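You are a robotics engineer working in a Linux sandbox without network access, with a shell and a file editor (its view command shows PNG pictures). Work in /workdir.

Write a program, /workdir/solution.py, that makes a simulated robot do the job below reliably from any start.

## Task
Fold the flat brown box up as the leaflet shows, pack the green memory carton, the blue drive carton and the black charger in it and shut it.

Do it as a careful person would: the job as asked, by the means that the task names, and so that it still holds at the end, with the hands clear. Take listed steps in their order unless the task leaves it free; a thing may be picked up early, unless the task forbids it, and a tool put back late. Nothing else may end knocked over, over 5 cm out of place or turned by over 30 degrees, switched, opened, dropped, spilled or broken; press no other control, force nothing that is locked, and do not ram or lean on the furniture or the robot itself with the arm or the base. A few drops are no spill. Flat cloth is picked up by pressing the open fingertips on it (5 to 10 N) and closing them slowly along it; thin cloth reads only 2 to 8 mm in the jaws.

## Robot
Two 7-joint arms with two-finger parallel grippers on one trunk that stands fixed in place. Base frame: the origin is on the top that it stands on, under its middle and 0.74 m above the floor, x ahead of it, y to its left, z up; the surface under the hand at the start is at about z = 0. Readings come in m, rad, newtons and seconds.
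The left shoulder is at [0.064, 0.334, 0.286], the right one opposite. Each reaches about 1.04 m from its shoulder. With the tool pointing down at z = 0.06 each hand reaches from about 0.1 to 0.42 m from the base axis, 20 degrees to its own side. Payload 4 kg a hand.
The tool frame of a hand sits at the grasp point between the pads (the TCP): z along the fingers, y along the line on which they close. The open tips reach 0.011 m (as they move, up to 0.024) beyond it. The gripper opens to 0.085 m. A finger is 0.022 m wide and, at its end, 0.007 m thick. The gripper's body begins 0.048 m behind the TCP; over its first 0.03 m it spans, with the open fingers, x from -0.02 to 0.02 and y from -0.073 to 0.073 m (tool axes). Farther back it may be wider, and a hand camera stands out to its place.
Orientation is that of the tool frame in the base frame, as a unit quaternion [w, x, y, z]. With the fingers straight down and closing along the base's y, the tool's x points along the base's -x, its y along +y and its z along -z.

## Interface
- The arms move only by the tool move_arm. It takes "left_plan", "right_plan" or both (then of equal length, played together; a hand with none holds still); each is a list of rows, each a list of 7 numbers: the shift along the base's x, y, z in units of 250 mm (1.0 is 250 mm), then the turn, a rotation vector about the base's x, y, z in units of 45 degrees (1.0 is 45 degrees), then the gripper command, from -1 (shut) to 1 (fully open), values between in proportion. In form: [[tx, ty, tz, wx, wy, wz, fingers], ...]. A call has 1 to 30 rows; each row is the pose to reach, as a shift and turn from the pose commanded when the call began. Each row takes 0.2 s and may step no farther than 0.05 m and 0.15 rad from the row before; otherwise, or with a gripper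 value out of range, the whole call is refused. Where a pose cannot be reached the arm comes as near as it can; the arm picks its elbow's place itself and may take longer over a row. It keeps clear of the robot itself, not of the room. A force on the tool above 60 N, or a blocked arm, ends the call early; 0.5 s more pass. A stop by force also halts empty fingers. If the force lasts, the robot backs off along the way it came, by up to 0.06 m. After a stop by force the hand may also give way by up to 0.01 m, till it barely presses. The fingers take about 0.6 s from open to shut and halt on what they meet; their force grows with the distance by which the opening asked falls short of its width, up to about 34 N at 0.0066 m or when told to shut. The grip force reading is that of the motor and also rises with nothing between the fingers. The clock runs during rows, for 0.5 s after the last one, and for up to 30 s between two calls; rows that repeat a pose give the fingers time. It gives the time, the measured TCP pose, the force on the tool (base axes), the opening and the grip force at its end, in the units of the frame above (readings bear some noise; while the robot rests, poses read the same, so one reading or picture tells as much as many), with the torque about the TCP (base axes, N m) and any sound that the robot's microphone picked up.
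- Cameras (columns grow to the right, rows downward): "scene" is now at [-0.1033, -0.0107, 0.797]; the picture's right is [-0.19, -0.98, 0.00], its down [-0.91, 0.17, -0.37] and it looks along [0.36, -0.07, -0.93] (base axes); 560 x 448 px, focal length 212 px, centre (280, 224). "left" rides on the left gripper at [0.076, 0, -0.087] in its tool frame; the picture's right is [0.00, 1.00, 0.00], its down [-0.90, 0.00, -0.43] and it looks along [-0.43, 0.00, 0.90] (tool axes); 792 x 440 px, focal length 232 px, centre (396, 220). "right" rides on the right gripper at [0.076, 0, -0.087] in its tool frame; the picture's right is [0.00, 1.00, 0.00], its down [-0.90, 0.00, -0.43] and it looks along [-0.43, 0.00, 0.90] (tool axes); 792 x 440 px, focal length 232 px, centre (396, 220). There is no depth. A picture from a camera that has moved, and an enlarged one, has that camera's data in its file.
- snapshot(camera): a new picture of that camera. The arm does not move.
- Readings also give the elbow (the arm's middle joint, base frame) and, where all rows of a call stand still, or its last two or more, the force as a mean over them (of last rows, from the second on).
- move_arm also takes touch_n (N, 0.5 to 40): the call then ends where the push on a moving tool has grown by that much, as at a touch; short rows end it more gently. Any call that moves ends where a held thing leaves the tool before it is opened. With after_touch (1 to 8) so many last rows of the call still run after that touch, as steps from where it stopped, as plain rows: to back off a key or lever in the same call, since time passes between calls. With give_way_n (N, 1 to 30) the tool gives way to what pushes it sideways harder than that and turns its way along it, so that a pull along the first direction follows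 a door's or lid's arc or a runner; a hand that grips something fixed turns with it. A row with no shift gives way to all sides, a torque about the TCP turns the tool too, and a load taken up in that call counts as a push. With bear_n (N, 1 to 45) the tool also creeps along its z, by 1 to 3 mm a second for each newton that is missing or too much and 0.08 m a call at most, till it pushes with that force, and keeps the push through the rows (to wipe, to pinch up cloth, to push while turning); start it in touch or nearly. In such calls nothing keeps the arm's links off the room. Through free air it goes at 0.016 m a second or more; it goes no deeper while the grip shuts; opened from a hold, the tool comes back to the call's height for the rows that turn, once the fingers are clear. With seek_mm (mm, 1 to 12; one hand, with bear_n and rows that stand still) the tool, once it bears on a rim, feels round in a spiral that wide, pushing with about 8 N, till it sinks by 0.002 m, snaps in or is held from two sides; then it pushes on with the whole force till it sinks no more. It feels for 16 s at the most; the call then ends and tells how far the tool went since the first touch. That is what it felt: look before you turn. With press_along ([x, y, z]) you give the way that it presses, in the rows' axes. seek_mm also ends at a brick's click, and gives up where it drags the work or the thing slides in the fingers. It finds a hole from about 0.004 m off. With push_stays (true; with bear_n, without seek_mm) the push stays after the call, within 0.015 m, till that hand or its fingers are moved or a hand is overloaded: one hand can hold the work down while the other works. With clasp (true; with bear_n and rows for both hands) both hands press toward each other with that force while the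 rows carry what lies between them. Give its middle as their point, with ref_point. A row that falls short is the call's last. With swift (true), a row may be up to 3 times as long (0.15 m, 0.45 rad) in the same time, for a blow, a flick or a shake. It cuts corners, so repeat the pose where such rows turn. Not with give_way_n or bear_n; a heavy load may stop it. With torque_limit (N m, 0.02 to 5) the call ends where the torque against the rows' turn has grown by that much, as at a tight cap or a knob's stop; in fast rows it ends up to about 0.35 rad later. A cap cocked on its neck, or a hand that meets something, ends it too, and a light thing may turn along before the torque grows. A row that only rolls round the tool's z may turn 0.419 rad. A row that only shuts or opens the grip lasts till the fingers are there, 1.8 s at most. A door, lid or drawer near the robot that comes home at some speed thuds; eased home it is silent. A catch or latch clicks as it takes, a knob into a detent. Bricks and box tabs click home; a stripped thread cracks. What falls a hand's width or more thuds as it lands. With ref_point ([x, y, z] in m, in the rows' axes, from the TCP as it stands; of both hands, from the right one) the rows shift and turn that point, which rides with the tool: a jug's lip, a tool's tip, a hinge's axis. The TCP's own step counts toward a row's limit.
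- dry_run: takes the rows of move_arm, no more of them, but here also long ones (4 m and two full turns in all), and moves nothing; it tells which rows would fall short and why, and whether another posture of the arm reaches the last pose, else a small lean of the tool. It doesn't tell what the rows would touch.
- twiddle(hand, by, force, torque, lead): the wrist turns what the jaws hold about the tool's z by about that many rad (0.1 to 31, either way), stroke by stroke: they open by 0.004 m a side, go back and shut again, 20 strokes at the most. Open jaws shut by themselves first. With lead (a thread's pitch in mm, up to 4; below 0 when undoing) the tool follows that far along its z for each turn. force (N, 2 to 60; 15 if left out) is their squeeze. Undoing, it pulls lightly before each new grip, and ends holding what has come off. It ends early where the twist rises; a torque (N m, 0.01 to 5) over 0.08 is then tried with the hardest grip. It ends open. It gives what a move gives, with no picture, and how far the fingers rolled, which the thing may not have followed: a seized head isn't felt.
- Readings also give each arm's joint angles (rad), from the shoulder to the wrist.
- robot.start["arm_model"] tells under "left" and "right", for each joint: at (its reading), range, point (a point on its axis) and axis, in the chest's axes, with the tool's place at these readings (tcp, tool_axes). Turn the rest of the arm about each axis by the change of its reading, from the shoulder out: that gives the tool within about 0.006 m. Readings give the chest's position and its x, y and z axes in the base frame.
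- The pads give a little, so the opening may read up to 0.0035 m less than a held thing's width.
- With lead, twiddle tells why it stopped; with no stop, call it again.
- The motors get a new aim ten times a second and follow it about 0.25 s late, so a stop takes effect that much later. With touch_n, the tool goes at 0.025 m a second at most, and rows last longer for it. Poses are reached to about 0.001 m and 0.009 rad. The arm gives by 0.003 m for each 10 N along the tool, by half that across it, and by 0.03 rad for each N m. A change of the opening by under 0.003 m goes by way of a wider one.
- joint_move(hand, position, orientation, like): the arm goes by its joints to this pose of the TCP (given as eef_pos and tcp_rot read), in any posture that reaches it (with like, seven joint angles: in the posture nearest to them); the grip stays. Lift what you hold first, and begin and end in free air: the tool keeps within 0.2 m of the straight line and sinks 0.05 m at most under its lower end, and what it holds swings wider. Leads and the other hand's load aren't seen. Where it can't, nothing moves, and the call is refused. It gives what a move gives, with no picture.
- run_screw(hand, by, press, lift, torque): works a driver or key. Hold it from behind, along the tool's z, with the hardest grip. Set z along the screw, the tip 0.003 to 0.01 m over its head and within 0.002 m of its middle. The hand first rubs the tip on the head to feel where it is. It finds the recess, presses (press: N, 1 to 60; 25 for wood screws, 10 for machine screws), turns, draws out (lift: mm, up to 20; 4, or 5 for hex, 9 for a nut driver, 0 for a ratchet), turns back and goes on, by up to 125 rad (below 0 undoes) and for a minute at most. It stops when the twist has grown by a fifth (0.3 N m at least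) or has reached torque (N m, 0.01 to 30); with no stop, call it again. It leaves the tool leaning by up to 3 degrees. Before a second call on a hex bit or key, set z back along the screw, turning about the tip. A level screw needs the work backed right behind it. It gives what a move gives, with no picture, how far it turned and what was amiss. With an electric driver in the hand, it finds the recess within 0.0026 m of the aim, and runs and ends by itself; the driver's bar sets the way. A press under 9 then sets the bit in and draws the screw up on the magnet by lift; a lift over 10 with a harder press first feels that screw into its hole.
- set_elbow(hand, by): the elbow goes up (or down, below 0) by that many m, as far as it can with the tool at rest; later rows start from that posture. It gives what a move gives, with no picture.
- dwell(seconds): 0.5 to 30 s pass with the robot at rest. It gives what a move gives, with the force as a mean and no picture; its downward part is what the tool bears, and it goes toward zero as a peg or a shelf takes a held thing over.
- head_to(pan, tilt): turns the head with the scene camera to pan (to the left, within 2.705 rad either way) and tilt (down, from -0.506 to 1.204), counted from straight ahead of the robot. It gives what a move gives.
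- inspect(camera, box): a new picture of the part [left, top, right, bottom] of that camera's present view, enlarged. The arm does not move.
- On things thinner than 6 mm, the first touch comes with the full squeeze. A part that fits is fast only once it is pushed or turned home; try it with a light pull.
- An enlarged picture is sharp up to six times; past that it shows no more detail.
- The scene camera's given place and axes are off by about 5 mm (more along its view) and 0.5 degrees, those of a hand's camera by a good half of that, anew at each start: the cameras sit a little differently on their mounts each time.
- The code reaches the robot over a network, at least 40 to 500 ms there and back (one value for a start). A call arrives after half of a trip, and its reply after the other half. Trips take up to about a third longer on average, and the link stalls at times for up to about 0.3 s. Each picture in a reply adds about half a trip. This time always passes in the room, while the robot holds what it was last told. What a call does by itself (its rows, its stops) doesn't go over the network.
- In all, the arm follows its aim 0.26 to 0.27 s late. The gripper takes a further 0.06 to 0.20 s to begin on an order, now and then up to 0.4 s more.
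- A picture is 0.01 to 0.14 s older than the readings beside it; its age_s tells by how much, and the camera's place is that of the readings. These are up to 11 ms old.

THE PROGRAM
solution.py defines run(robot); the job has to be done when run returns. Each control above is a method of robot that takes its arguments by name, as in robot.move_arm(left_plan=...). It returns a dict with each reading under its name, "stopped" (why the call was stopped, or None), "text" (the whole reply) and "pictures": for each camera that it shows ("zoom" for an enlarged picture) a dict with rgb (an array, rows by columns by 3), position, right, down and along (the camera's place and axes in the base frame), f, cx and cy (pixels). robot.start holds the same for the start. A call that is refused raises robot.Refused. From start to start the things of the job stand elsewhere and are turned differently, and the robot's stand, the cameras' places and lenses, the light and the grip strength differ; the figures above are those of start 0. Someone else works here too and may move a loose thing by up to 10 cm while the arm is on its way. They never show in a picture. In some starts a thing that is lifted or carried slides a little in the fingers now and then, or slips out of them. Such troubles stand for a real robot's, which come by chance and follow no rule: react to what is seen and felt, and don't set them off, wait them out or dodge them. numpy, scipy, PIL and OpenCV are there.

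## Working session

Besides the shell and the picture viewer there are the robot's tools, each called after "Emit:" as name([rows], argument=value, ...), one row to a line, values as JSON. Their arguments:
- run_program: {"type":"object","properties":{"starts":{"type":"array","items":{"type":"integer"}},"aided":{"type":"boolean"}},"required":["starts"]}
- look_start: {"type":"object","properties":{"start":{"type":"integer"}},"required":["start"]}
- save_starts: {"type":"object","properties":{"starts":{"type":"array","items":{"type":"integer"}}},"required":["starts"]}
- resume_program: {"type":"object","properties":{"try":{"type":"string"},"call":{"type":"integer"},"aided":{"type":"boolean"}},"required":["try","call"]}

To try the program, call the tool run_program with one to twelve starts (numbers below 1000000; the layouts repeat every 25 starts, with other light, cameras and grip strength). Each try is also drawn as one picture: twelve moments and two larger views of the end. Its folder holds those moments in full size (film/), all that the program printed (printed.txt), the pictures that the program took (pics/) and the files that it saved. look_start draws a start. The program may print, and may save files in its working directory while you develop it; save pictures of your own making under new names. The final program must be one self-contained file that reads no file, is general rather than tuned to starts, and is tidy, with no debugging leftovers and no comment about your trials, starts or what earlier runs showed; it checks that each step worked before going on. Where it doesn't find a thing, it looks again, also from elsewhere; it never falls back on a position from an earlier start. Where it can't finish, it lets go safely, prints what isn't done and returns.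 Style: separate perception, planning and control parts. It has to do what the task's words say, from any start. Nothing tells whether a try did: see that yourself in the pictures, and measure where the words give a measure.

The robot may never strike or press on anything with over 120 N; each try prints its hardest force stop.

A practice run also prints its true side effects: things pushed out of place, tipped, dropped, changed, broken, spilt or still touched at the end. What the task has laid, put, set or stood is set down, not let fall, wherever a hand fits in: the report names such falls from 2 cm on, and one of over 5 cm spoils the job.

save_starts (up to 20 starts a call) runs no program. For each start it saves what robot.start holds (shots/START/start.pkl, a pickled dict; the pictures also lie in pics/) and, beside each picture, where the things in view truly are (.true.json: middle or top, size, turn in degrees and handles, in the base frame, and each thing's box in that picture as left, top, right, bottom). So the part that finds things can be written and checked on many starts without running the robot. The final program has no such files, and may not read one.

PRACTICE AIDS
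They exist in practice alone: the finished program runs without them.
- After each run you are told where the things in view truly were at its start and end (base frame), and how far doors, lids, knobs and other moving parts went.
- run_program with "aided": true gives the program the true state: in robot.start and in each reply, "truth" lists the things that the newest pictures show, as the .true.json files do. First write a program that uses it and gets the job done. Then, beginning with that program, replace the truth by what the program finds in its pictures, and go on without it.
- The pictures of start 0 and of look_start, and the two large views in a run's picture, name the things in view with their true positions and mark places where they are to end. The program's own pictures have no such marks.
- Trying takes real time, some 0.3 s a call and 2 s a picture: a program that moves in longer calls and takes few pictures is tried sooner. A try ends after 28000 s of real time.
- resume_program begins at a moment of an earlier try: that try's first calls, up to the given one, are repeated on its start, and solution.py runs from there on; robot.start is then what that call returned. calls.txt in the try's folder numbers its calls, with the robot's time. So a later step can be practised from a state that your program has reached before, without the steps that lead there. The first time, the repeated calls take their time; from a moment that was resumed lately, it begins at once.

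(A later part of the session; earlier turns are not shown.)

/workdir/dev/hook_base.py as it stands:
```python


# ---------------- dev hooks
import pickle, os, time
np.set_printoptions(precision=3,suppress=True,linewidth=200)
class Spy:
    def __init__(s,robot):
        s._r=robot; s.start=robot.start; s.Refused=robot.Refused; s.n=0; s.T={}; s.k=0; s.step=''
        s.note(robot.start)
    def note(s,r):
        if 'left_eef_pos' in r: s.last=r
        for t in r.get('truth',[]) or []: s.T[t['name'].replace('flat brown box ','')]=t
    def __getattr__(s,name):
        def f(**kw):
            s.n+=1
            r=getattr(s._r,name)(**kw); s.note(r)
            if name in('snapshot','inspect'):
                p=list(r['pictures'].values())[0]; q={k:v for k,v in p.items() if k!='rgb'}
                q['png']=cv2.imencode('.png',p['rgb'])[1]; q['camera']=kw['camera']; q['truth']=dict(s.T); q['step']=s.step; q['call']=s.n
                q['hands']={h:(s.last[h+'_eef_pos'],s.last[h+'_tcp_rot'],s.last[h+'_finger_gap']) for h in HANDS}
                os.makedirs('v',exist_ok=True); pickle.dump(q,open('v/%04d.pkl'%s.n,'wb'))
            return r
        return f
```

```bash
cd /workdir && cat build.sh && wc -l src/*.py dev/*.py && cat src/1_geometry.py
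```

```text
#!/bin/bash
# ./build.sh [hook file]
cd /workdir; cat src/1_geometry.py src/2_perception.py src/3_planning.py src/4_control.py src/5_job.py > main.py
cp main.py solution.py; [ -n "$1" ] && cat dev/hook_base.py "$@" >> solution.py; python3 -c "import ast;ast.parse(open('solution.py').read())"
   263 src/1_geometry.py
   355 src/2_perception.py
   366 src/3_planning.py
   176 src/4_control.py
   515 src/5_job.py
    25 dev/exp_front4.py
    25 dev/exp_roll1.py
    19 dev/exp_tuck.py
    23 dev/hook_base.py
    19 dev/hook_elbow.py
     3 dev/hook_survey.py
   106 dev/lib.py
    25 dev/maps.py
     8 dev/mont.py
   301 dev/ops.py
    21 dev/rect.py
    13 dev/vv.py
  2263 total
"""Fold the flat mailer box as the leaflet shows, pack the three items into it and shut it.

The file has five parts: geometry, perception, planning, control, and the job that ties them together.
Places in the room are in metres, places on the box in millimetres, and all angles in degrees.
"""
import itertools
import re
from dataclasses import dataclass, field, replace

import cv2
import numpy as np
from scipy.optimize import least_squares
from scipy.spatial.transform import Rotation

HANDS = ('left', 'right')
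OTHER = {'left': 'right', 'right': 'left'}
SIDE = {'left': 1, 'right': -1}
AHEAD, LEFTWARD, UP = np.eye(3)


class Trouble(Exception):
    """A step did not go as it should."""


# ======================================================================================================
# Geometry: the hand, the box and the items
# ======================================================================================================

def sin(angle):
    return np.sin(np.radians(angle))


def cos(angle):
    return np.cos(np.radians(angle))


def wrap(angle):
    return (angle + 180) % 360 - 180


def azimuth(vector):
    return np.degrees(np.arctan2(vector[1], vector[0]))


def heading(angle):
    return np.array([cos(angle), sin(angle), 0.0])


def turn(axis, angle):
    return Rotation.from_rotvec(np.radians(angle) * np.asarray(axis, float))


FULL_GAP = 0.0852
FINGER_HALF_WIDTH = 0.011
SHUT_TIP_HALF_THICKNESS = 0.0065
WRIST_BEHIND_TCP = 0.31


def tip_reach(gap):
    """How far the finger tips stand beyond the TCP at this opening."""
    return np.sqrt(0.0575 ** 2 - (0.037 - (FULL_GAP - gap) / 2) ** 2) - 0.033


def attitude(camera_toward, *leans):
    """Fingers down with the camera on the given side; each (direction, angle) then leans the wrist that way."""
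    rot = turn(UP, azimuth(camera_toward)) * turn(AHEAD, 180)
    for direction, angle in leans:
        rot = turn(np.cross(UP, direction), angle) * rot
    return rot


@dataclass(frozen=True)
class Pose:
    """Place of the TCP, orientation of the tool and opening of the fingers."""
    pos: np.ndarray
    rot: Rotation
    gap: float = 0.0

    @property
    def along(self):
        return self.rot.apply(UP)

    @property
    def wrist(self):
        return self.pos - WRIST_BEHIND_TCP * self.along

    def shifted(self, by):
        return replace(self, pos=self.pos + by)

    def raised(self, by):
        return self.shifted(by * UP)

    def at_least(self, height):
        return self.raised(max(height - self.pos[2], 0.0))

    def backed(self, by):
        return self.shifted(-by * self.along)

    def opened(self, gap):
        return replace(self, gap=gap)


def tips_on(point, rot, gap=0.0):
    """The pose whose tips are centred over the point, their lowest corner at its height."""
    axes = rot.as_matrix()
    droop = FINGER_HALF_WIDTH * abs(axes[2, 0]) + (SHUT_TIP_HALF_THICKNESS + gap / 2) * abs(axes[2, 1])
    return Pose(point - axes[:, 2] * tip_reach(gap) + droop * UP, rot, gap)


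def tips_around(point, rot, gap):
    """The pose that has the point midway between its tips."""
    return Pose(point - rot.apply(UP) * tip_reach(gap), rot, gap)


@dataclass(frozen=True)
class Place:
    """Where a thing lies on the bench. On the box, x runs to its right and y from its front to its lid."""
    x: float
    y: float
    yaw: float

    def axis(self, x, y):
        return x * heading(self.yaw) + y * heading(self.yaw + 90)

    def point(self, x, y, z=0.0):
        return np.array([self.x, self.y, z / 1000]) + self.axis(x, y) / 1000

    def to_room(self, points):
        return turn(UP, self.yaw).apply(np.asarray(points, float) / 1000) + self.point(0, 0)

    def to_own(self, points):
        return turn(UP, -self.yaw).apply(points - self.point(0, 0)) * 1000

    def strays(self, other):
        """Distance in millimetres and turn in degrees from another place."""
        return 1000 * np.hypot(self.x - other.x, self.y - other.y), abs(wrap(self.yaw - other.yaw))


CARD = 3.0
SIDE_CREASE, WALL_CREASE, LID_CREASE, FLAP_CREASE, WING_CREASE = 101.5, 66.4, 111.7, 234.7, 97.0
EAR_CREASE = {-1: -63.3, 1: 62.5}
SIDE_LENGTH, WING_LENGTH, FLAP_LENGTH = 45.0, 36.0, 36.3
RIM_MIDDLE, RIM_HEIGHT = -63.0, 48.3
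BLANK_MIDDLE = 53.0


@dataclass(frozen=True)
class Panel:
    """A convex piece of the flat blank, hinged to its parent along a crease through a point."""
    parent: str
    crease: tuple
    axis: tuple
    outline: tuple


def side_name(side, part):
    return ('left ' if side < 0 else 'right ') + part


def ear_name(side, end):
    return side_name(side, 'front ear' if end < 0 else 'back ear')


def blank_panels():
    def strip(near, near_width, far, far_width):
        return (-near_width, near), (near_width, near), (far_width, far), (-far_width, far)

    panels = {
        'base': Panel('', (0, 0), (1, 0), strip(-WALL_CREASE, SIDE_CREASE, WALL_CREASE, SIDE_CREASE)),
        'front wall': Panel('base', (0, -WALL_CREASE), (-1, 0), strip(-WALL_CREASE, 101.5, -111.7, 101.5)),
        'wall top': Panel('front wall', (0, -111.7), (-1, 0), strip(-111.7, 97.5, -118.8, 97.5)),
        'inner wall': Panel('wall top', (0, -118.8), (-1, 0), strip(-118.8, 97.5, -161.5, 97.5)),
        'back wall': Panel('base', (0, WALL_CREASE), (1, 0), strip(WALL_CREASE, 101.5, LID_CREASE, 101.5)),
        'lid': Panel('back wall', (0, LID_CREASE), (1, 0), strip(LID_CREASE, 97, FLAP_CREASE, 97)),
        'lid flap': Panel('lid', (0, FLAP_CREASE), (1, 0), strip(FLAP_CREASE, 89.5, 271, 80.5)),
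    }
    for side in (-1, 1):
        def mirrored(*corners):
            return tuple((side * x, y) for x, y in corners)

        wall = side_name(side, 'side')
        panels[wall] = Panel('base', (side * SIDE_CREASE, 0), (0, -side),
                             mirrored((101.5, -63.3), (146.5, -63.3), (146.5, 62.5), (101.5, 62.5)))
        panels[ear_name(side, -1)] = Panel(wall, (0, EAR_CREASE[-1]), (-1, 0), mirrored(
            (104, -63.3), (144.4, -63.3), (144.4, -102), (133.5, -122), (104, -122)))
        panels[ear_name(side, 1)] = Panel(wall, (0, EAR_CREASE[1]), (1, 0), mirrored(
            (104, 62.5), (144.4, 62.5), (144.4, 96), (133.5, 116), (104, 116)))
        panels[side_name(side, 'lid wing')] = Panel('lid', (side * WING_CREASE, 0), (0, -side), mirrored(
            (97, 115), (120, 135), (133, 160), (133, 213), (97, 228)))
    return panels


PANELS = blank_panels()


@dataclass(frozen=True)
class Box:
    """The box's place and fold angles. When tipped, its back wall lies on the bench and the tray stands up."""
    place: Place
    angles: dict = field(default_factory=dict)
    tipped: bool = False

    def angle(self, name):
        return self.angles.get(name, 0.0)

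    def folded(self, angles):
        return replace(self, angles={**self.angles, **angles})

    def slabs(self):
        """For each panel, the corners of its two faces in the room, as an array [face, corner, xyz]."""
        def hinge(panel, angle):
            matrix = turn((*panel.axis, 0), angle).as_matrix()
            pivot = np.array([*panel.crease, CARD / 2])
            return matrix, pivot - matrix @ pivot

        frames = {'': hinge(PANELS['back wall'], -self.angle('back wall') if self.tipped else 0)}
        to_room, origin = turn(UP, self.place.yaw).as_matrix() / 1000, self.place.point(0, 0)
        slabs = {}
        for name, panel in PANELS.items():
            (outer, outer_shift), (own, own_shift) = frames[panel.parent], hinge(panel, self.angle(name))
            matrix, shift = frames[name] = outer @ own, outer @ own_shift + outer_shift
            corners = np.array([[(x, y, z) for x, y in panel.outline] for z in (0, CARD)])
            slabs[name] = (corners @ matrix.T + shift) @ to_room.T + origin
        return slabs

    def outline_points(self):
        """Points along the edges of all panels."""
        rims = [slab[1] for slab in self.slabs().values()]
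        return np.concatenate([np.linspace(rim, np.roll(rim, 1, 0), 9).reshape(-1, 3) for rim in rims])


def places_between(start, goal, swing=None, pitch=5.0):
    """Places that take the blank from start to goal, turning it about its middle."""
    swing = wrap(goal.yaw - start.yaw) if swing is None else swing
    first, last = start.point(0, BLANK_MIDDLE), goal.point(0, BLANK_MIDDLE)
    count = int(max(abs(swing) / pitch, np.linalg.norm(last - first) / 0.012)) + 2
    places = []
    for share in np.linspace(0, 1, count):
        yaw = start.yaw + share * swing
        base = first + share * (last - first) - heading(yaw + 90) * BLANK_MIDDLE / 1000
        places.append(Place(base[0], base[1], yaw))
    return places


@dataclass(frozen=True)
class Item:
    """A thing to pack: its size in millimetres (its length runs along its own y) and its slot in the box."""
    name: str
    width: float
    length: float
    height: float
    slot: float

    def corners(self, place, z, margin=0.0):
        x, y = self.width / 2 + margin, self.length / 2 + margin
        return place.to_room([(-x, -y, z), (x, -y, z), (x, y, z), (-x, y, z)])


MEMORY = Item('green memory carton', 40, 84, 18, -54)
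DRIVE = Item('blue drive carton', 36, 92, 18, 0)
CHARGER = Item('black charger', 42, 90, 24, 54)
ITEMS = (MEMORY, DRIVE, CHARGER)
SLOT_Y = 2.0
```

```bash
cd /workdir && cat src/2_perception.py
```

```text
# ======================================================================================================
# Perception: colours, the box's outline, the items and the bare bench
# ======================================================================================================

CARD_REDNESS = 0.52


def chroma(rgb):
    """Brightness, log(red / green) and log(blue / green); shade leaves the last two as they are."""
    image = cv2.GaussianBlur(rgb.astype(np.float32), (0, 0), 0.8) + 2
    return image[..., 1], np.log(image[..., 0] / image[..., 1]), np.log(image[..., 2] / image[..., 1])


def bench_colour(pictures):
    """The green bench's brightness and chroma in these pictures of one camera."""
    samples = []
    for picture in pictures:
        level, red, blue = chroma(picture['rgb'])
        green = (red + blue < -0.38) & (red < -0.1) & (level > 30)
        samples.append(np.column_stack([level[green], red[green], blue[green]]))
    samples = np.concatenate(samples)
    if len(samples) < 500:
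        raise Trouble('the bench is not in view')
    return np.median(samples, axis=0)


class Colours:
    """A picture sorted by colour, measured from the colour of the bench."""

    def __init__(self, rgb, bench):
        level, red, blue = chroma(rgb)
        self.level = level / bench[0]
        self.redness = red - bench[1]
        self.blueness = blue - bench[2] + 0.173 * self.redness
        matt = (self.blueness > -0.16) & (self.blueness < 0.1) & (self.level > 0.22)
        self.card = matt & (self.redness >= CARD_REDNESS / 2) & (self.redness < 0.85)
        self.bench = matt & (self.redness < CARD_REDNESS / 2) & (self.redness > -0.16)
        self.votes = self.card.astype(np.float32) - self.bench


@dataclass(frozen=True)
class View:
    """A picture with its camera: the rows of axes are the picture's right, its down and the line of sight."""
    camera: str
    origin: np.ndarray
    axes: np.ndarray
    focal: float
    centre: np.ndarray
    colours: Colours

    def remounted(self, error):
        """With the camera shifted (mm) and turned (degrees) along and about its own axes."""
        turned = Rotation.from_rotvec(np.radians(error[3:])).as_matrix()
        return replace(self, origin=self.origin + error[:3] @ self.axes / 1000, axes=turned.T @ self.axes)

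    def project(self, points):
        seen = (points - self.origin) @ self.axes.T
        return self.centre + self.focal * seen[..., :2] / np.maximum(seen[..., 2:], 0.02)

    def on_level(self, pixels, height):
        rays = np.column_stack([(pixels - self.centre) / self.focal, np.ones(len(pixels))]) @ self.axes
        return self.origin + rays * (height - self.origin[2]) / np.minimum(rays[:, 2:], -0.05)

    def sample(self, image, pixels):
        """The image's values at an array [row, column, uv] of pixels; zero outside the picture."""
        pixels = pixels.astype(np.float32)
        return cv2.remap(image.astype(np.float32), pixels[..., 0], pixels[..., 1], cv2.INTER_LINEAR)

    def silhouette(self, solids):
        mask = np.zeros(self.colours.card.shape, np.uint8)
        for corners in solids:
            hull = cv2.convexHull(np.round(16 * self.project(corners.reshape(-1, 3))).astype(np.int32))
            cv2.fillConvexPoly(mask, hull, 1, shift=4)
        return mask


def climb(score, start, steps, halvings):
    """Raise the score by steps along each parameter, halving the steps whenever none of them helps."""
    best, steps = np.array(start, float), np.array(steps, float)
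    top = score(best)
    for _ in range(halvings + 1):
        for _ in range(25):
            before = top
            for move in np.concatenate([np.diag(steps), -np.diag(steps)]):
                if (value := score(best + move)) > top:
                    best, top = best + move, value
            if top == before:
                break
        steps /= 2
    return best, top


def box_corners(box):
    return np.concatenate([slab.reshape(-1, 3) for slab in box.slabs().values()])


@dataclass(frozen=True)
class EdgeMarks:
    """Points on the model's outline, each as a blend of two corners, and where a picture shows that outline."""
    first: np.ndarray
    second: np.ndarray
    share: np.ndarray
    normals: np.ndarray
    found: np.ndarray

    def misses(self, view, corners):
        points = corners[self.first] * (1 - self.share) + corners[self.second] * self.share
        return ((view.project(points) - self.found) * self.normals).sum(axis=1)


def mark_edges(view, box, span):
    """Look up to span pixels to either side of the model's outline for the change from card to bench."""
    slabs = list(box.slabs().values())
    pixels = view.project(box_corners(box))
    first, second, share, normals, offset = [], [], [], [], 0
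    for slab in slabs:
        own = pixels[offset:offset + slab.size // 3]
        hull = cv2.convexHull(own.astype(np.float32), returnPoints=False).ravel()
        for start, end in zip(hull, np.roll(hull, -1)):
            side = own[end] - own[start]
            length = np.linalg.norm(side)
            for along in np.arange(3, min(length, 400) - 2, 4):
                first.append(offset + start)
                second.append(offset + end)
                share.append([along / length])
                normals.append((side[1] / length, -side[0] / length))
        offset += len(own)
    first, second, share, normals = np.array(first), np.array(second), np.array(share), np.array(normals)
    points = pixels[first] * (1 - share) + pixels[second] * share
    steps = np.arange(-span - 3, span + 4)
    lines = points[:, None] + steps[None, :, None] * normals[:, None]
    on_outline = view.sample(view.silhouette(slabs), lines)[:, span + 5:span + 8].max(axis=1) < 0.5
    excess = view.sample(view.colours.redness, lines) - CARD_REDNESS / 2
    votes = view.sample(view.colours.votes, lines)
    here, beyond = excess[:, 3:-4], excess[:, 4:-3]
    crossing = ((here >= 0) & (beyond < 0) & (votes[:, :-7] + votes[:, 1:-6] > 1.5)
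                & (votes[:, 6:-1] + votes[:, 7:] < -1.5))
    offsets = np.where(crossing, steps[3:-4] + here / np.maximum(here - beyond, 1e-6), np.inf)
    nearest = offsets[np.arange(len(offsets)), np.abs(offsets).argmin(axis=1)]
    good = on_outline & np.isfinite(nearest)
    return EdgeMarks(first[good], second[good], share[good], normals[good],
                     points[good] + nearest[good, None] * normals[good])


def varied(box, change, free):
    """The box shifted (mm), turned and with the free angles changed (degrees)."""
    place = Place(box.place.x + change[0] / 1000, box.place.y + change[1] / 1000, box.place.yaw + change[2])
    return replace(box, place=place).folded({name: box.angle(name) + by for name, by in zip(free, change[3:])})


def cover(views, box):
    """How much more card than bench the box's silhouette covers in the views."""
    slabs = box.slabs().values()
    return sum(cv2.sumElems(view.colours.votes * view.silhouette(slabs))[0] for view in views)


def fit_edges(views, box, free, cameras=(), spans=(4, 3)):
    """Fit the box to the outlines in the views, and with it the mounts of the named cameras."""
    count = 3 + len(free)
    spread = np.array([100, 100, 50] + [8] * len(free) + [4, 4, 4, 0.4, 0.4, 0.4] * len(cameras))

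    def unpack(change):
        errors = dict(zip(cameras, change[count:].reshape(-1, 6)))
        placed = [view.remounted(errors[view.camera]) if cameras else view for view in views]
        return varied(box, change[:count], free), placed, errors

    def misses(change):
        trial, placed, _ = unpack(change)
        corners = box_corners(trial)
        return np.concatenate([mark.misses(view, corners) for mark, view in zip(marks, placed)] + [change / spread])

    change = np.zeros(len(spread))
    for span in spans:
        trial, placed, _ = unpack(change)
        marks = [mark_edges(view, trial, span) for view in placed]
        change = least_squares(misses, change, loss='soft_l1', f_scale=0.5, diff_step=None, max_nfev=12).x
    if (np.abs(misses(change)[:-len(spread)]) < 1.5).sum() < 60:
        raise Trouble('too little of the box is to be seen')
    trial, _, errors = unpack(change)
    return trial, errors


def track_box(views, box, free):
    """Find the box near where it is believed to be, with the named angles left free."""
    def settle(box):
        change, _ = climb(lambda change: cover(views, varied(box, change, ())), (0, 0, 0), (12, 12, 4), 2)
        return varied(box, change, ())

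    box = settle(box)
    for name in free:
        believed = box.angle(name)
        trials = [box.folded({name: angle}) for angle in (believed, *range(0, 111, 5))]
        box = max(trials, key=lambda trial: cover(views, trial) - 1.5 * abs(trial.angle(name) - believed))
    return fit_edges(views, settle(box) if free else box, free)[0]


GRID = 0.004
GRID_X, GRID_Y = np.meshgrid(np.arange(-0.16, 0.52, GRID), np.arange(-0.8, 0.8, GRID), indexing='ij')


def from_above(view, image):
    """The image as it lies on the bench, over the grid."""
    return view.sample(image, view.project(np.stack([GRID_X, GRID_Y, np.zeros_like(GRID_X)], axis=-1)))


def find_blank(view):
    """The flat blank's rough place, by matching its outline at every turn."""
    votes = np.pad(from_above(view, view.colours.votes), 65)
    best = (-np.inf, None)
    for yaw in range(-180, 180, 4):
        middle = Place(0, 0, yaw).point(0, BLANK_MIDDLE)
        shape = np.zeros((131, 131), np.uint8)
        for slab in Box(Place(-middle[0], -middle[1], yaw)).slabs().values():
            cv2.fillConvexPoly(shape, np.round(slab[0, :, 1::-1] / GRID + 65).astype(np.int32), 1)
        pattern = 2.0 * shape.astype(np.float32) - cv2.dilate(shape, np.ones((11, 11), np.uint8))
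        _, score, _, (column, row) = cv2.minMaxLoc(cv2.matchTemplate(votes, pattern, cv2.TM_CCORR))
        if score / shape.sum() > best[0]:
            best = (score / shape.sum(), Place(GRID_X[row, 0] - middle[0], GRID_Y[0, column] - middle[1], yaw))
    if best[0] < 0.6:
        raise Trouble('the flat box is not to be seen')
    return Box(best[1])


class Cameras:
    """Turns pictures into views, with each camera's colour cast and the error of its mount taken out."""

    def __init__(self, pictures):
        """Calibrates on (camera, picture) pairs that show the flat blank, the first one all of it."""
        names = sorted({camera for camera, _ in pictures})
        self.bench = {name: bench_colour([picture for camera, picture in pictures if camera == name]) for name in names}
        self.errors = {name: np.zeros(6) for name in names}
        views = [self.view(*pair) for pair in pictures]
        self.blank, self.errors = fit_edges(views, find_blank(views[0]), (), names, spans=(14, 8, 4, 3))

    def view(self, camera, picture):
        return plain_view(camera, picture, self.bench[camera]).remounted(self.errors[camera])


def plain_view(camera, picture, bench):
    axes = np.array([picture['right'], picture['down'], picture['along']], float)
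    return View(camera, np.array(picture['position'], float), axes, float(picture['f']),
                np.array([picture['cx'], picture['cy']]) - 0.5, Colours(picture['rgb'], bench))


def work_window(view):
    """The part of the head camera's picture that shows where the box is worked on."""
    pixels = view.project(np.array(list(itertools.product((-0.05, 0.46), (-0.34, 0.34), (0, 0.06)))))
    return [int(edge) for edge in (*pixels.min(axis=0), *pixels.max(axis=0))]


def bench_ends(view):
    """How far the bench runs to the right and to the left (as y), as far as the grid goes."""
    bare = from_above(view, view.colours.bench) > 0.9
    columns = GRID_Y[0, cv2.erode(bare.astype(np.uint8), np.ones((3, 3), np.uint8)).sum(axis=0) > 3]
    return columns.min() - GRID, columns.max() + GRID


LABEL_SHARE = (0.80, 0.86)


def item_mark(item, place, floor):
    """The solid by which an item is known: the charger's black body, or the white label on a carton."""
    if item is CHARGER:
        return np.concatenate([item.corners(place, floor), item.corners(place, floor + item.height)])
    label = replace(item, width=item.width * LABEL_SHARE[0], length=item.length * LABEL_SHARE[1])
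    return label.corners(place, floor + item.height)


def mark_blobs(view, item):
    """Outlines of the patches that have the colour of the item's mark."""
    colours = view.colours
    if item is CHARGER:
        mask = (colours.level < 0.62) & (colours.redness > 0.12) & ~colours.card
        mask = cv2.morphologyEx(mask.astype(np.uint8), cv2.MORPH_OPEN, np.ones((3, 3), np.uint8))
    else:
        mask = (colours.level > 0.75) & (np.abs(colours.redness - 0.34) < 0.16) & (np.abs(colours.blueness - 0.18) < 0.12)
    outlines, _ = cv2.findContours(mask.astype(np.uint8), cv2.RETR_LIST, cv2.CHAIN_APPROX_NONE)
    return [outline for outline in outlines if len(outline) > 30]


def looks_like(view, item, place, floor):
    """Whether the colours on the item's top are right: a carton's rim, or the charger's small label."""
    colours, top = view.colours, floor + item.height
    if item is CHARGER:
        inside = view.silhouette([item.corners(place, top, margin=-4)]) > 0
        return inside.any() and np.percentile(colours.level[inside], 98) > 2 * np.median(colours.level[inside])
    rim = (view.silhouette([item.corners(place, top)]) > view.silhouette([item_mark(item, place, floor)]))
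    if not rim.any():
        return False
    blueness, redness = np.median(colours.blueness[rim]), np.median(colours.redness[rim])
    return blueness > 0.3 if item is DRIVE else blueness < 0.15 and redness < 0.2


def item_sightings(view, item, floor):
    """(match, place) for each patch in the view that has the shape and colours of the item."""
    sightings = []
    for outline in mark_blobs(view, item):
        height = floor + item.height * (0.5 if item is CHARGER else 1)
        flat = view.on_level(cv2.convexHull(outline)[:, 0].astype(float), height / 1000)[:, :2]
        (x, y), sizes, angle = cv2.minAreaRect((1000 * flat).astype(np.float32))
        if not (0.5 < min(sizes) / item.width < 2 and 0.6 < max(sizes) / item.length < 1.6):
            continue
        blob = cv2.fillConvexPoly(np.zeros(view.colours.card.shape, np.uint8), cv2.convexHull(outline), 1)

        def match(at):
            shape = view.silhouette([item_mark(item, Place(at[0] / 1000, at[1] / 1000, at[2]), floor)])
            return cv2.countNonZero(shape & blob) / cv2.countNonZero(shape | blob)

        at, overlap = climb(match, (x, y, angle - 90 * (sizes[0] > sizes[1])), (4, 4, 8), 4)
        place = Place(at[0] / 1000, at[1] / 1000, at[2])
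        within = GRID_X.min() < place.x < 0.46 and abs(place.y) < 0.72
        if within and overlap > 0.78 and looks_like(view, item, place, floor):
            sightings.append((overlap, place))
    return sightings


def find_item(views, item, floor=0.0):
    """The item's place from the view that shows it best, or None."""
    sightings = [sighting for view in views for sighting in item_sightings(view, item, floor)]
    return max(sightings, key=lambda sighting: sighting[0])[1] if sightings else None


class BenchMap:
    """Where the bench is bare, and how far it is from each spot to anything that is not part of the job."""

    def __init__(self, views, box, places, lifted):
        def footprint(solids, margin):
            mask = np.zeros(GRID_X.shape, np.uint8)
            for corners in solids:
                cells = (corners.reshape(-1, 3)[:, 1::-1] - (GRID_Y.min(), GRID_X.min())) / GRID
                cv2.fillConvexPoly(mask, cv2.convexHull(np.round(cells).astype(np.int32)), 1)
            return cv2.dilate(mask, np.ones((2 * margin + 1,) * 2, np.uint8)) > 0

        seen = np.any([from_above(view, view.colours.bench) > 0.5 for view in views], axis=0)
        seen = cv2.morphologyEx(seen.astype(np.uint8), cv2.MORPH_CLOSE, np.ones((5, 5), np.uint8)) > 0
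        items = {item: item.corners(place, 0) for item, place in places.items()}
        others = [corners for item, corners in items.items() if item is not lifted]
        self.bare = (seen | footprint([items[lifted]], 4)) & ~footprint(others, 1) & ~footprint(box.slabs().values(), 6)
        harmless = seen | footprint([*items.values(), *box.slabs().values()], 4)
        harmless |= GRID_X > GRID_X[seen].max() - 0.02
        self.room = GRID * cv2.distanceTransform(harmless.astype(np.uint8), cv2.DIST_L2, 3)

    @staticmethod
    def cells(points):
        rows, columns = np.round((points[:, :2] - (GRID_X.min(), GRID_Y.min())) / GRID).astype(int).T
        return np.clip(rows, 0, GRID_X.shape[0] - 1), np.clip(columns, 0, GRID_X.shape[1] - 1)

    def is_bare(self, place, half_width, half_length):
        spots = itertools.product(np.linspace(-half_width, half_width, 15), np.linspace(-half_length, half_length, 17), [0])
        return self.bare[self.cells(place.to_room(list(spots)))].all()

    def room_at(self, points):
        return self.room[self.cells(points)]
```

```bash
cd /workdir && cat src/3_planning.py
```

```text
# ======================================================================================================
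# Planning: hand poses for each move, chosen for reach and clearance
# ======================================================================================================

SIDES_STATION = Place(0.237, 0.0, 90)
TURNING_STATION = Place(0.15, 0.0, -90)
FRONT_STATION = Place(0.237, -0.04, 0)
LID_STATION = Place(0.25, -0.12, 0)
WORK_STRIP = (-0.345, 0.275)
PACKING_DEPTH = 11

SHOULDERS = {hand: np.array([0.06, SIDE[hand] * 0.33, 0.286]) for hand in HANDS}
LEAST_WRIST_DISTANCE = 0.245
MOST_ROLL = 166
ROBOT_BALLS = np.array([(0, 0, z, 0.052) for z in (0.0, 0.04)]
                       + [(x, 0, z, 0.032) for x in (0.02, 0.048) for z in (0.05, 0.08)]
                       + [(0, 0, z, 0.035) for z in np.arange(0.1, 0.5, 0.04)]
                       + [(0.06, y, z, 0.05) for y in (-0.333, 0.333) for z in np.arange(0, 0.33, 0.04)])
FINGER_BALLS = 6


REST_JOINTS = [0.2, 0.15, 0.0, 2.05, 0.0, 0.92, -0.2]


def rest_pose(hand):
    """Out of the other hand's way, with the camera on the work."""
    return Pose(np.array([0.36, SIDE[hand] * 0.27, 0.21]), attitude(AHEAD))


def viewpoints(hand):
    """Poses from which the hand's camera sees the middle of the bench, the trunk's side and the outer part."""
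    side = SIDE[hand]
    return [Pose(np.array([x, side * y, z]), attitude(heading(side * camera)))
            for x, y, z, camera in ((0.26, 0.04, 0.21, -90), (0.20, 0.12, 0.18, 60), (0.33, 0.34, 0.20, 60))]


def hand_balls(poses):
    """The hand, its camera and the wrist as balls (x, y, z, radius) at each of the poses."""
    placed = []
    for pose in poses:
        half = 500 * pose.gap
        pairs = ((half + 3, 13, 12), (half + 4, -4, 13), (0.8 * half + 16, -27, 22), (40 + half / 6, -56, 26))
        balls = [(0, sign * y, z, radius) for y, z, radius in pairs for sign in (1, -1)]
        balls += [(0, 0, -75, 40), (0, 0, -110, 42), (-32, 0, -103, 29), (55, 0, -102, 26), (80, 0, -102, 25),
                  (52, 18, -152, 34), (52, -18, -152, 34)] + [(0, 0, -z, 47) for z in (160, 205, 250, 295, 335)]
        balls = np.array(balls) / 1000
        balls[:, :3] = pose.rot.apply(balls[:, :3]) + pose.pos
        placed.append(balls)
    return np.concatenate(placed)


def card_balls(box):
    """The edges of the card that stand up from the bench, as balls."""
    points = box.outline_points()
    points = points[points[:, 2] > 0.012]
    return np.column_stack([points, np.zeros(len(points))])


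def wall_balls(ends):
    """The bench may end at a wall on either side; each is stood in for by a huge ball."""
    return np.array([(0.25, end + np.sign(end) * 50, 0.2, 50) for end in ends])


def elbow_swing(hand, pose, elbow):
    """How far the elbow stands out of the upright plane through shoulder and wrist."""
    return abs((elbow - SHOULDERS[hand]) @ heading(outward(hand, pose) + 90))


def clearance(balls, others):
    if not len(others):
        return 1.0
    distances = np.linalg.norm(balls[:, None, :3] - others[None, :, :3], axis=2)
    return (distances - balls[:, None, 3] - others[None, :, 3]).min()


def split_attitude(rot):
    """The camera's azimuth and the lean (a rotation vector) that make up a tool orientation."""
    along = rot.apply(UP)
    axis = np.cross(along, UP)
    size = np.linalg.norm(axis)
    lean = axis / size * np.arctan2(size, -along[2]) if size > 1e-9 else np.zeros(3)
    return azimuth((Rotation.from_rotvec(-lean) * rot).apply(AHEAD)), lean


def outward(hand, pose):
    """The camera's azimuth at which the last joint is in the middle of its range."""
    return azimuth(pose.wrist - SHOULDERS[hand])


def leeway(hand, poses, obstacles=()):
    """The least room, in metres, that the arm has to its limits, the robot and the obstacles at these poses."""
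    reach = min(np.linalg.norm(pose.wrist - SHOULDERS[hand]) for pose in poses) - LEAST_WRIST_DISTANCE
    rolls = [wrap(split_attitude(pose.rot)[0] - outward(hand, pose)) for pose in poses]
    roll = (MOST_ROLL - np.abs(np.degrees(np.unwrap(np.radians(rolls)))).max()) / 1000
    balls = hand_balls(poses)
    body = balls.reshape(len(poses), -1, 4)[:, FINGER_BALLS:]
    return min(reach, roll, (body[..., 2] - body[..., 3]).min(), clearance(balls, ROBOT_BALLS),
               clearance(balls, obstacles))


def best_choice(options, what, enough=0.022):
    """Of (leeway, cost, choice) options, the cheapest choice that has enough room, or else the roomiest."""
    room, _, choice = max(options, key=lambda option: min(option[0], enough) - option[1])
    if room < -0.004:
        raise Trouble(f'no way to reach {what}')
    return choice


def straight_path(start, targets, step, swing):
    """Poses along straight lines through the targets, at most a step and a swing apart."""
    path = []
    for target in targets:
        change = (target.rot * start.rot.inv()).as_rotvec()
        shift = target.pos - start.pos
        count = int(max(np.linalg.norm(shift) / step, np.degrees(np.linalg.norm(change)) / swing)) + 1
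        path += [Pose(start.pos + shift * share, Rotation.from_rotvec(change * share) * start.rot, target.gap)
                 for share in np.linspace(0, 1, count + 1)[1:]]
        start = target
    return path


def travel_path(hand, start, last_joint, targets):
    """Like straight_path, but the tool rolls the way round that keeps the last joint within its range."""
    camera, lean = split_attitude(start.rot)
    near = outward(hand, start) - SIDE[hand] * np.degrees(last_joint)
    camera = near + wrap(camera - near)
    path = []
    for target in targets:
        next_camera, next_lean = split_attitude(target.rot)
        next_camera = outward(hand, target) + wrap(next_camera - outward(hand, target))
        shift, roll, tilt = target.pos - start.pos, next_camera - camera, next_lean - lean
        count = int(max(np.linalg.norm(shift) / 0.045, np.hypot(roll, np.degrees(np.linalg.norm(tilt))) / 7)) + 1
        for share in np.linspace(0, 1, count + 1)[1:]:
            rot = Rotation.from_rotvec(lean + tilt * share) * attitude(heading(camera + roll * share))
            path.append(Pose(start.pos + shift * share, rot, target.gap))
        start, camera, lean = target, next_camera, next_lean
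    return path


def plan_hold(hand, points, obstacles):
    """A pose that presses the shut fingers on one of the points, clear of the obstacles."""
    options = []
    for (rank, point), camera, ahead, aside in itertools.product(
            enumerate(points), (0, -90, 90), (0, 10, 20, 30), (-20, -10, 0, 10, 20)):
        pose = tips_on(point, attitude(heading(camera), (AHEAD, ahead), (LEFTWARD, aside)))
        cost = 0.0002 * np.hypot(ahead, aside) + 0.001 * rank
        options.append((leeway(hand, [pose, pose.raised(0.07)], obstacles), cost, pose))
    return best_choice(options, 'a place to hold the box')


@dataclass(frozen=True)
class Pusher:
    """Shut fingers that work with their narrow side, in the upright plane across a crease.

    The wrist leans along the crease by lean; the camera is on the outer (1) or the inner (-1) side.
    """
    crease: np.ndarray
    out: np.ndarray
    lean: float = 0.0
    camera: int = 1

    def at(self, out, up, tilt=0.0):
        """The pose whose inner bottom corner is that far out from the crease and up from the bench."""
        along = np.cross(UP, self.out)
        rot = attitude(self.out * self.camera, (self.out, tilt), (along, self.lean))
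        corner = self.crease + self.out * out / 1000 + UP * (up / 1000 + SHUT_TIP_HALF_THICKNESS * abs(sin(self.lean)))
        return Pose(corner - rot.apply([-FINGER_HALF_WIDTH * self.camera, 0, tip_reach(0)]), rot)

    def wedging(self, angle, radius):
        """On the arc on which the panel's edge rides up by friction."""
        return self.at(radius * cos(angle), radius * sin(angle) - 0.5)

    def behind(self, angle, radius, pivot_height=CARD / 2, tilt=0.0):
        """Against the outer face of the panel when it is folded to this angle."""
        return self.at(radius * cos(angle) + CARD / 2 * sin(angle),
                       radius * sin(angle) - CARD / 2 * cos(angle) + pivot_height, tilt)

    def sweep(self, length):
        return [self.at(length + 8, 70), self.at(length + 8, 0), self.behind(80, length - 10),
                self.behind(145, length - 10)]


def plan_side_fold(place, side):
    """The hand and pusher that fold a side wall, and the other hand's hold."""
    out = place.axis(side, 0)
    hand = 'left' if out[1] > 0 else 'right'
    options = []
    for y, lean in itertools.product((0, -20, 20), range(-32, 33, 4)):
        pusher = Pusher(place.point(side * SIDE_CREASE, y), out, lean)
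        options.append((leeway(hand, pusher.sweep(SIDE_LENGTH)), 0.0003 * abs(lean) + 0.0002 * abs(y), (y, pusher)))
    y, pusher = best_choice(options, 'a side wall')
    points = [place.point(-side * x, y, CARD) for x in (55, 40, 25)]
    return hand, pusher, plan_hold(OTHER[hand], points, hand_balls(pusher.sweep(SIDE_LENGTH)))


def ear_poses(box, side, end, top, leans):
    """A function from the ear's angle (and the tips' height) to the pose that pushes it there."""
    place, low, radius = box.place, 9, 40
    wall_x = SIDE_CREASE + (low + 6) / np.tan(np.radians(box.angle(side_name(side, 'side'))))

    def at(angle, height=low):
        share = np.clip(angle / top, 0, 1)
        rot = attitude(place.axis(side * cos(26 * share), -end * sin(26 * share)),
                       (place.axis(-side, 0), leans[0] + (14 - leans[0]) * share), (AHEAD, leans[1]))
        along, normal = place.axis(-side * sin(angle), end * cos(angle)), place.axis(side * cos(angle), end * sin(angle))
        axes = rot.as_matrix()
        stand_off = CARD / 2 + 11 * abs(normal @ axes[:, 0]) + 9 * abs(normal @ axes[:, 1])
        crease = place.point(side * wall_x, EAR_CREASE[end], height)
        return tips_on(crease + (along * radius + normal * stand_off) / 1000, rot)

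    return at


def plan_ear_fold(box, side, end, top):
    """The hand and pose function that fold an ear in, and the other hand's hold."""
    def sweep(at):
        return [at(-35, 75), at(-35), at(40), at(90), at(top), at(60, 70)]

    hand = 'left' if box.place.axis(side, 0)[1] > 0 else 'right'
    options = []
    for leans in itertools.product((0, 5, 10, 15), repeat=2):
        at = ear_poses(box, side, end, top, leans)
        options.append((leeway(hand, sweep(at)), 0.0004 * leans[0] + 0.0006 * leans[1], at))
    at = best_choice(options, 'an ear', enough=0.015)
    points = [box.place.point(-side * x, -end * y, CARD) for x, y in ((55, 20), (40, 20), (55, 0), (40, 0))]
    return hand, at, plan_hold(OTHER[hand], points, hand_balls(sweep(at)))


def plan_clasp(places):
    """For each hand, a function from a place of the flat blank and a stand-off to the pose at its edge."""
    def edge_poses(hand, y, half_width, lean, camera):
        side = SIDE[hand] * np.sign(places[0].axis(1, 0)[1])
        return lambda place, off: Pusher(place.point(0, y), place.axis(side, 0), lean, camera).at(half_width + off, 0.6)

    options = []
    ends = (places[0], places[len(places) // 2], places[-1])
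    for y, half_width in ((0, 146.5), (-40, 146.5), (40, 146.5), (-85, 144.4), (80, 144.4), (186, 133)):
        rooms, cost, edges = [], 0.0, {}
        for hand in HANDS:
            tries = []
            for lean, camera in itertools.product(range(-24, 25, 4), (1, -1)):
                edge = edge_poses(hand, y, half_width, lean, camera)
                poses = [edge(places[0], 12)] + [edge(place, 0) for place in ends] + [edge(places[-1], 12)]
                far = max(pose.pos[0] for pose in poses) - 0.33
                tries.append((leeway(hand, poses), 0.0004 * abs(lean) + 0.003 * (camera < 0) + 0.2 * max(far, 0), edge))
            room, price, edges[hand] = max(tries, key=lambda option: min(option[0], 0.022) - option[1])
            rooms.append(room)
            cost += price
        options.append((min(rooms), cost, edges))
    return best_choice(options, 'the edges of the blank')


def plan_carry(box, side, places):
    """The hand and poses that slide the box through the places by a pinch on a standing side wall."""
    grip_x = SIDE_CREASE + 22 / np.tan(np.radians(box.angle(side_name(side, 'side'))))
    options = []
    for hand, camera, y, lean in itertools.product(HANDS, (1, -1), (0, -25, 25), range(-24, 25, 8)):
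        def pinch(place):
            rot = attitude(place.axis(0, camera), (place.axis(0, 1), lean))
            return tips_around(place.point(side * grip_x, y, 22), rot, 0.0)

        path = [pinch(place) for place in places]
        probes = [path[0].opened(0.04)] + path[::3] + [path[-1].opened(0.04)]
        across = max(-SIDE[hand] * pose.pos[1] for pose in path)
        options.append((leeway(hand, probes), 0.0002 * abs(lean) + 0.0001 * abs(y) + 0.03 * across, (hand, path)))
    return best_choice(options, 'a wall to carry the box by')


FRONT_LEAN = 17


def front_jaws(place, y, z, tilt, gap):
    """Jaws that close across the front wall, their middle at (y, z), the wrist tilted toward the front."""
    rot = attitude(place.axis(1, 0), (place.axis(0, -1), tilt), (place.axis(1, 0), FRONT_LEAN))
    return tips_around(place.point(0, y, z), rot, gap)


def outer_pad(place, y, z, tilt, gap):
    """The same jaws, placed by the tip of the pad that is outside the box."""
    return front_jaws(place, y + 500 * gap * cos(tilt), z + 500 * gap * sin(tilt), tilt, gap)


def tray_pinch(place, tipped_by, gap):
    """A pinch on the right side wall, with the tray tipped up about the back crease."""
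    rot = attitude(place.axis(0, -1), (place.axis(0, -1), 55))
    flat = tips_around(place.point(SIDE_CREASE, 5, 26), rot, 0.0)
    crease, tipping = place.point(0, WALL_CREASE, CARD / 2), turn(place.axis(-1, 0), tipped_by)
    return Pose(crease + tipping.apply(flat.pos - crease), tipping * rot, gap)


@dataclass(frozen=True)
class Grasp:
    """How a hand holds an item across its width: how deep, the camera's end of it, and two leans of the wrist."""
    item: Item
    depth: float
    camera: int
    lean: float
    side_lean: float

    def pose(self, place, floor=0.0, play=0.0):
        """With the item at the place and the fingers open by play beyond its width."""
        rot = attitude(place.axis(0, self.camera), (place.axis(0, 1), self.lean), (place.axis(1, 0), self.side_lean))
        holding = tips_on(place.point(0, 0, floor + self.item.height - self.depth), rot, self.item.width / 1000)
        return holding.opened((self.item.width + play) / 1000)


def item_balls(item, place):
    ends = item.length / 2 - item.width / 2
    centres = place.to_room([(0, y, item.height - item.width / 2) for y in (-ends, 0, ends)])
    return np.column_stack([centres, np.full(3, item.width / 2000)])


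def grasp_options(hand, item, place, obstacles, most_lean, depth):
    """(leeway, cost, grasp) for the ways in which the hand could take the item from above."""
    options = []
    for camera, lean, side_lean in itertools.product((1, -1), range(-most_lean, most_lean + 1, 4), (0, -7, 7)):
        grasp = Grasp(item, depth, camera, lean, side_lean)
        pose = grasp.pose(place, play=22)
        cost = 0.0002 * abs(lean) + 0.001 * abs(side_lean) + 0.0001 * max(camera * lean, 0)
        options.append((leeway(hand, [pose, pose.raised(0.05)], obstacles), cost, grasp))
    return sorted(options, key=lambda option: option[1] - min(option[0], 0.022))


def plan_transfer(item, place, goals, obstacles, walls, most_lean, depth, floor):
    """The hand, grasp and goal (of (cost, place) goals, either way round) with which to move an item."""
    options = []
    for hand in HANDS:
        across = -SIDE[hand] * place.y
        if across > 0.2:
            continue
        for room, cost, grasp in grasp_options(hand, item, place, obstacles, most_lean, depth)[:8]:
            for (goal_cost, goal), flip in itertools.product(goals[hand], (0, 180)):
                goal = replace(goal, yaw=goal.yaw + flip)
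                pose = replace(grasp, side_lean=0).pose(goal, floor, play=8)
                goal_room = leeway(hand, [pose, pose.raised(0.05)], walls)
                options.append((min(room, goal_room), cost + goal_cost + 0.02 * across, (hand, grasp, goal)))
    if not options:
        raise Trouble(f'no free place for the {item.name}')
    return best_choice(options, f'the {item.name}')


def parking_places(bench, item, place, hand):
    """The best few (cost, place) at which the item would lie free, outside the work strip, on the hand's side."""
    edge = abs(WORK_STRIP[hand == 'left']) + item.width / 2000 + 0.012
    found = []
    for x, y in itertools.product(np.arange(0.27, 0.40, 0.01), np.arange(edge, edge + 0.22, 0.01)):
        goal = Place(x, SIDE[hand] * y, -90)
        if bench.is_bare(goal, item.width / 2 + 24, item.length / 2 + 6):
            way = np.linspace(place.point(0, 0), goal.point(0, 0), 12)
            squeeze = max(0.075 - bench.room_at(way[4:]).min(), 0)
            found.append((0.05 * (y - edge) + 0.04 * abs(x - 0.30) + 0.3 * squeeze, goal))
    return sorted(found, key=lambda option: option[0])[:4]


def is_in_the_way(item, place, box):
    """Whether the item lies where the box or the hands need room, or where no upright hand could take it."""
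    corners = item.corners(place, 0)
    if corners[:, 1].max() > WORK_STRIP[0] and corners[:, 1].min() < WORK_STRIP[1]:
        return True
    if np.linalg.norm(box.outline_points()[:, None, :2] - corners[None, :, :2], axis=2).min() < 0.04:
        return True
    hand = 'left' if place.y > 0 else 'right'
    room, _, grasp = grasp_options(hand, item, place, (), 16, PACKING_DEPTH)[0]
    return room < 0.01 or grasp.side_lean != 0
```

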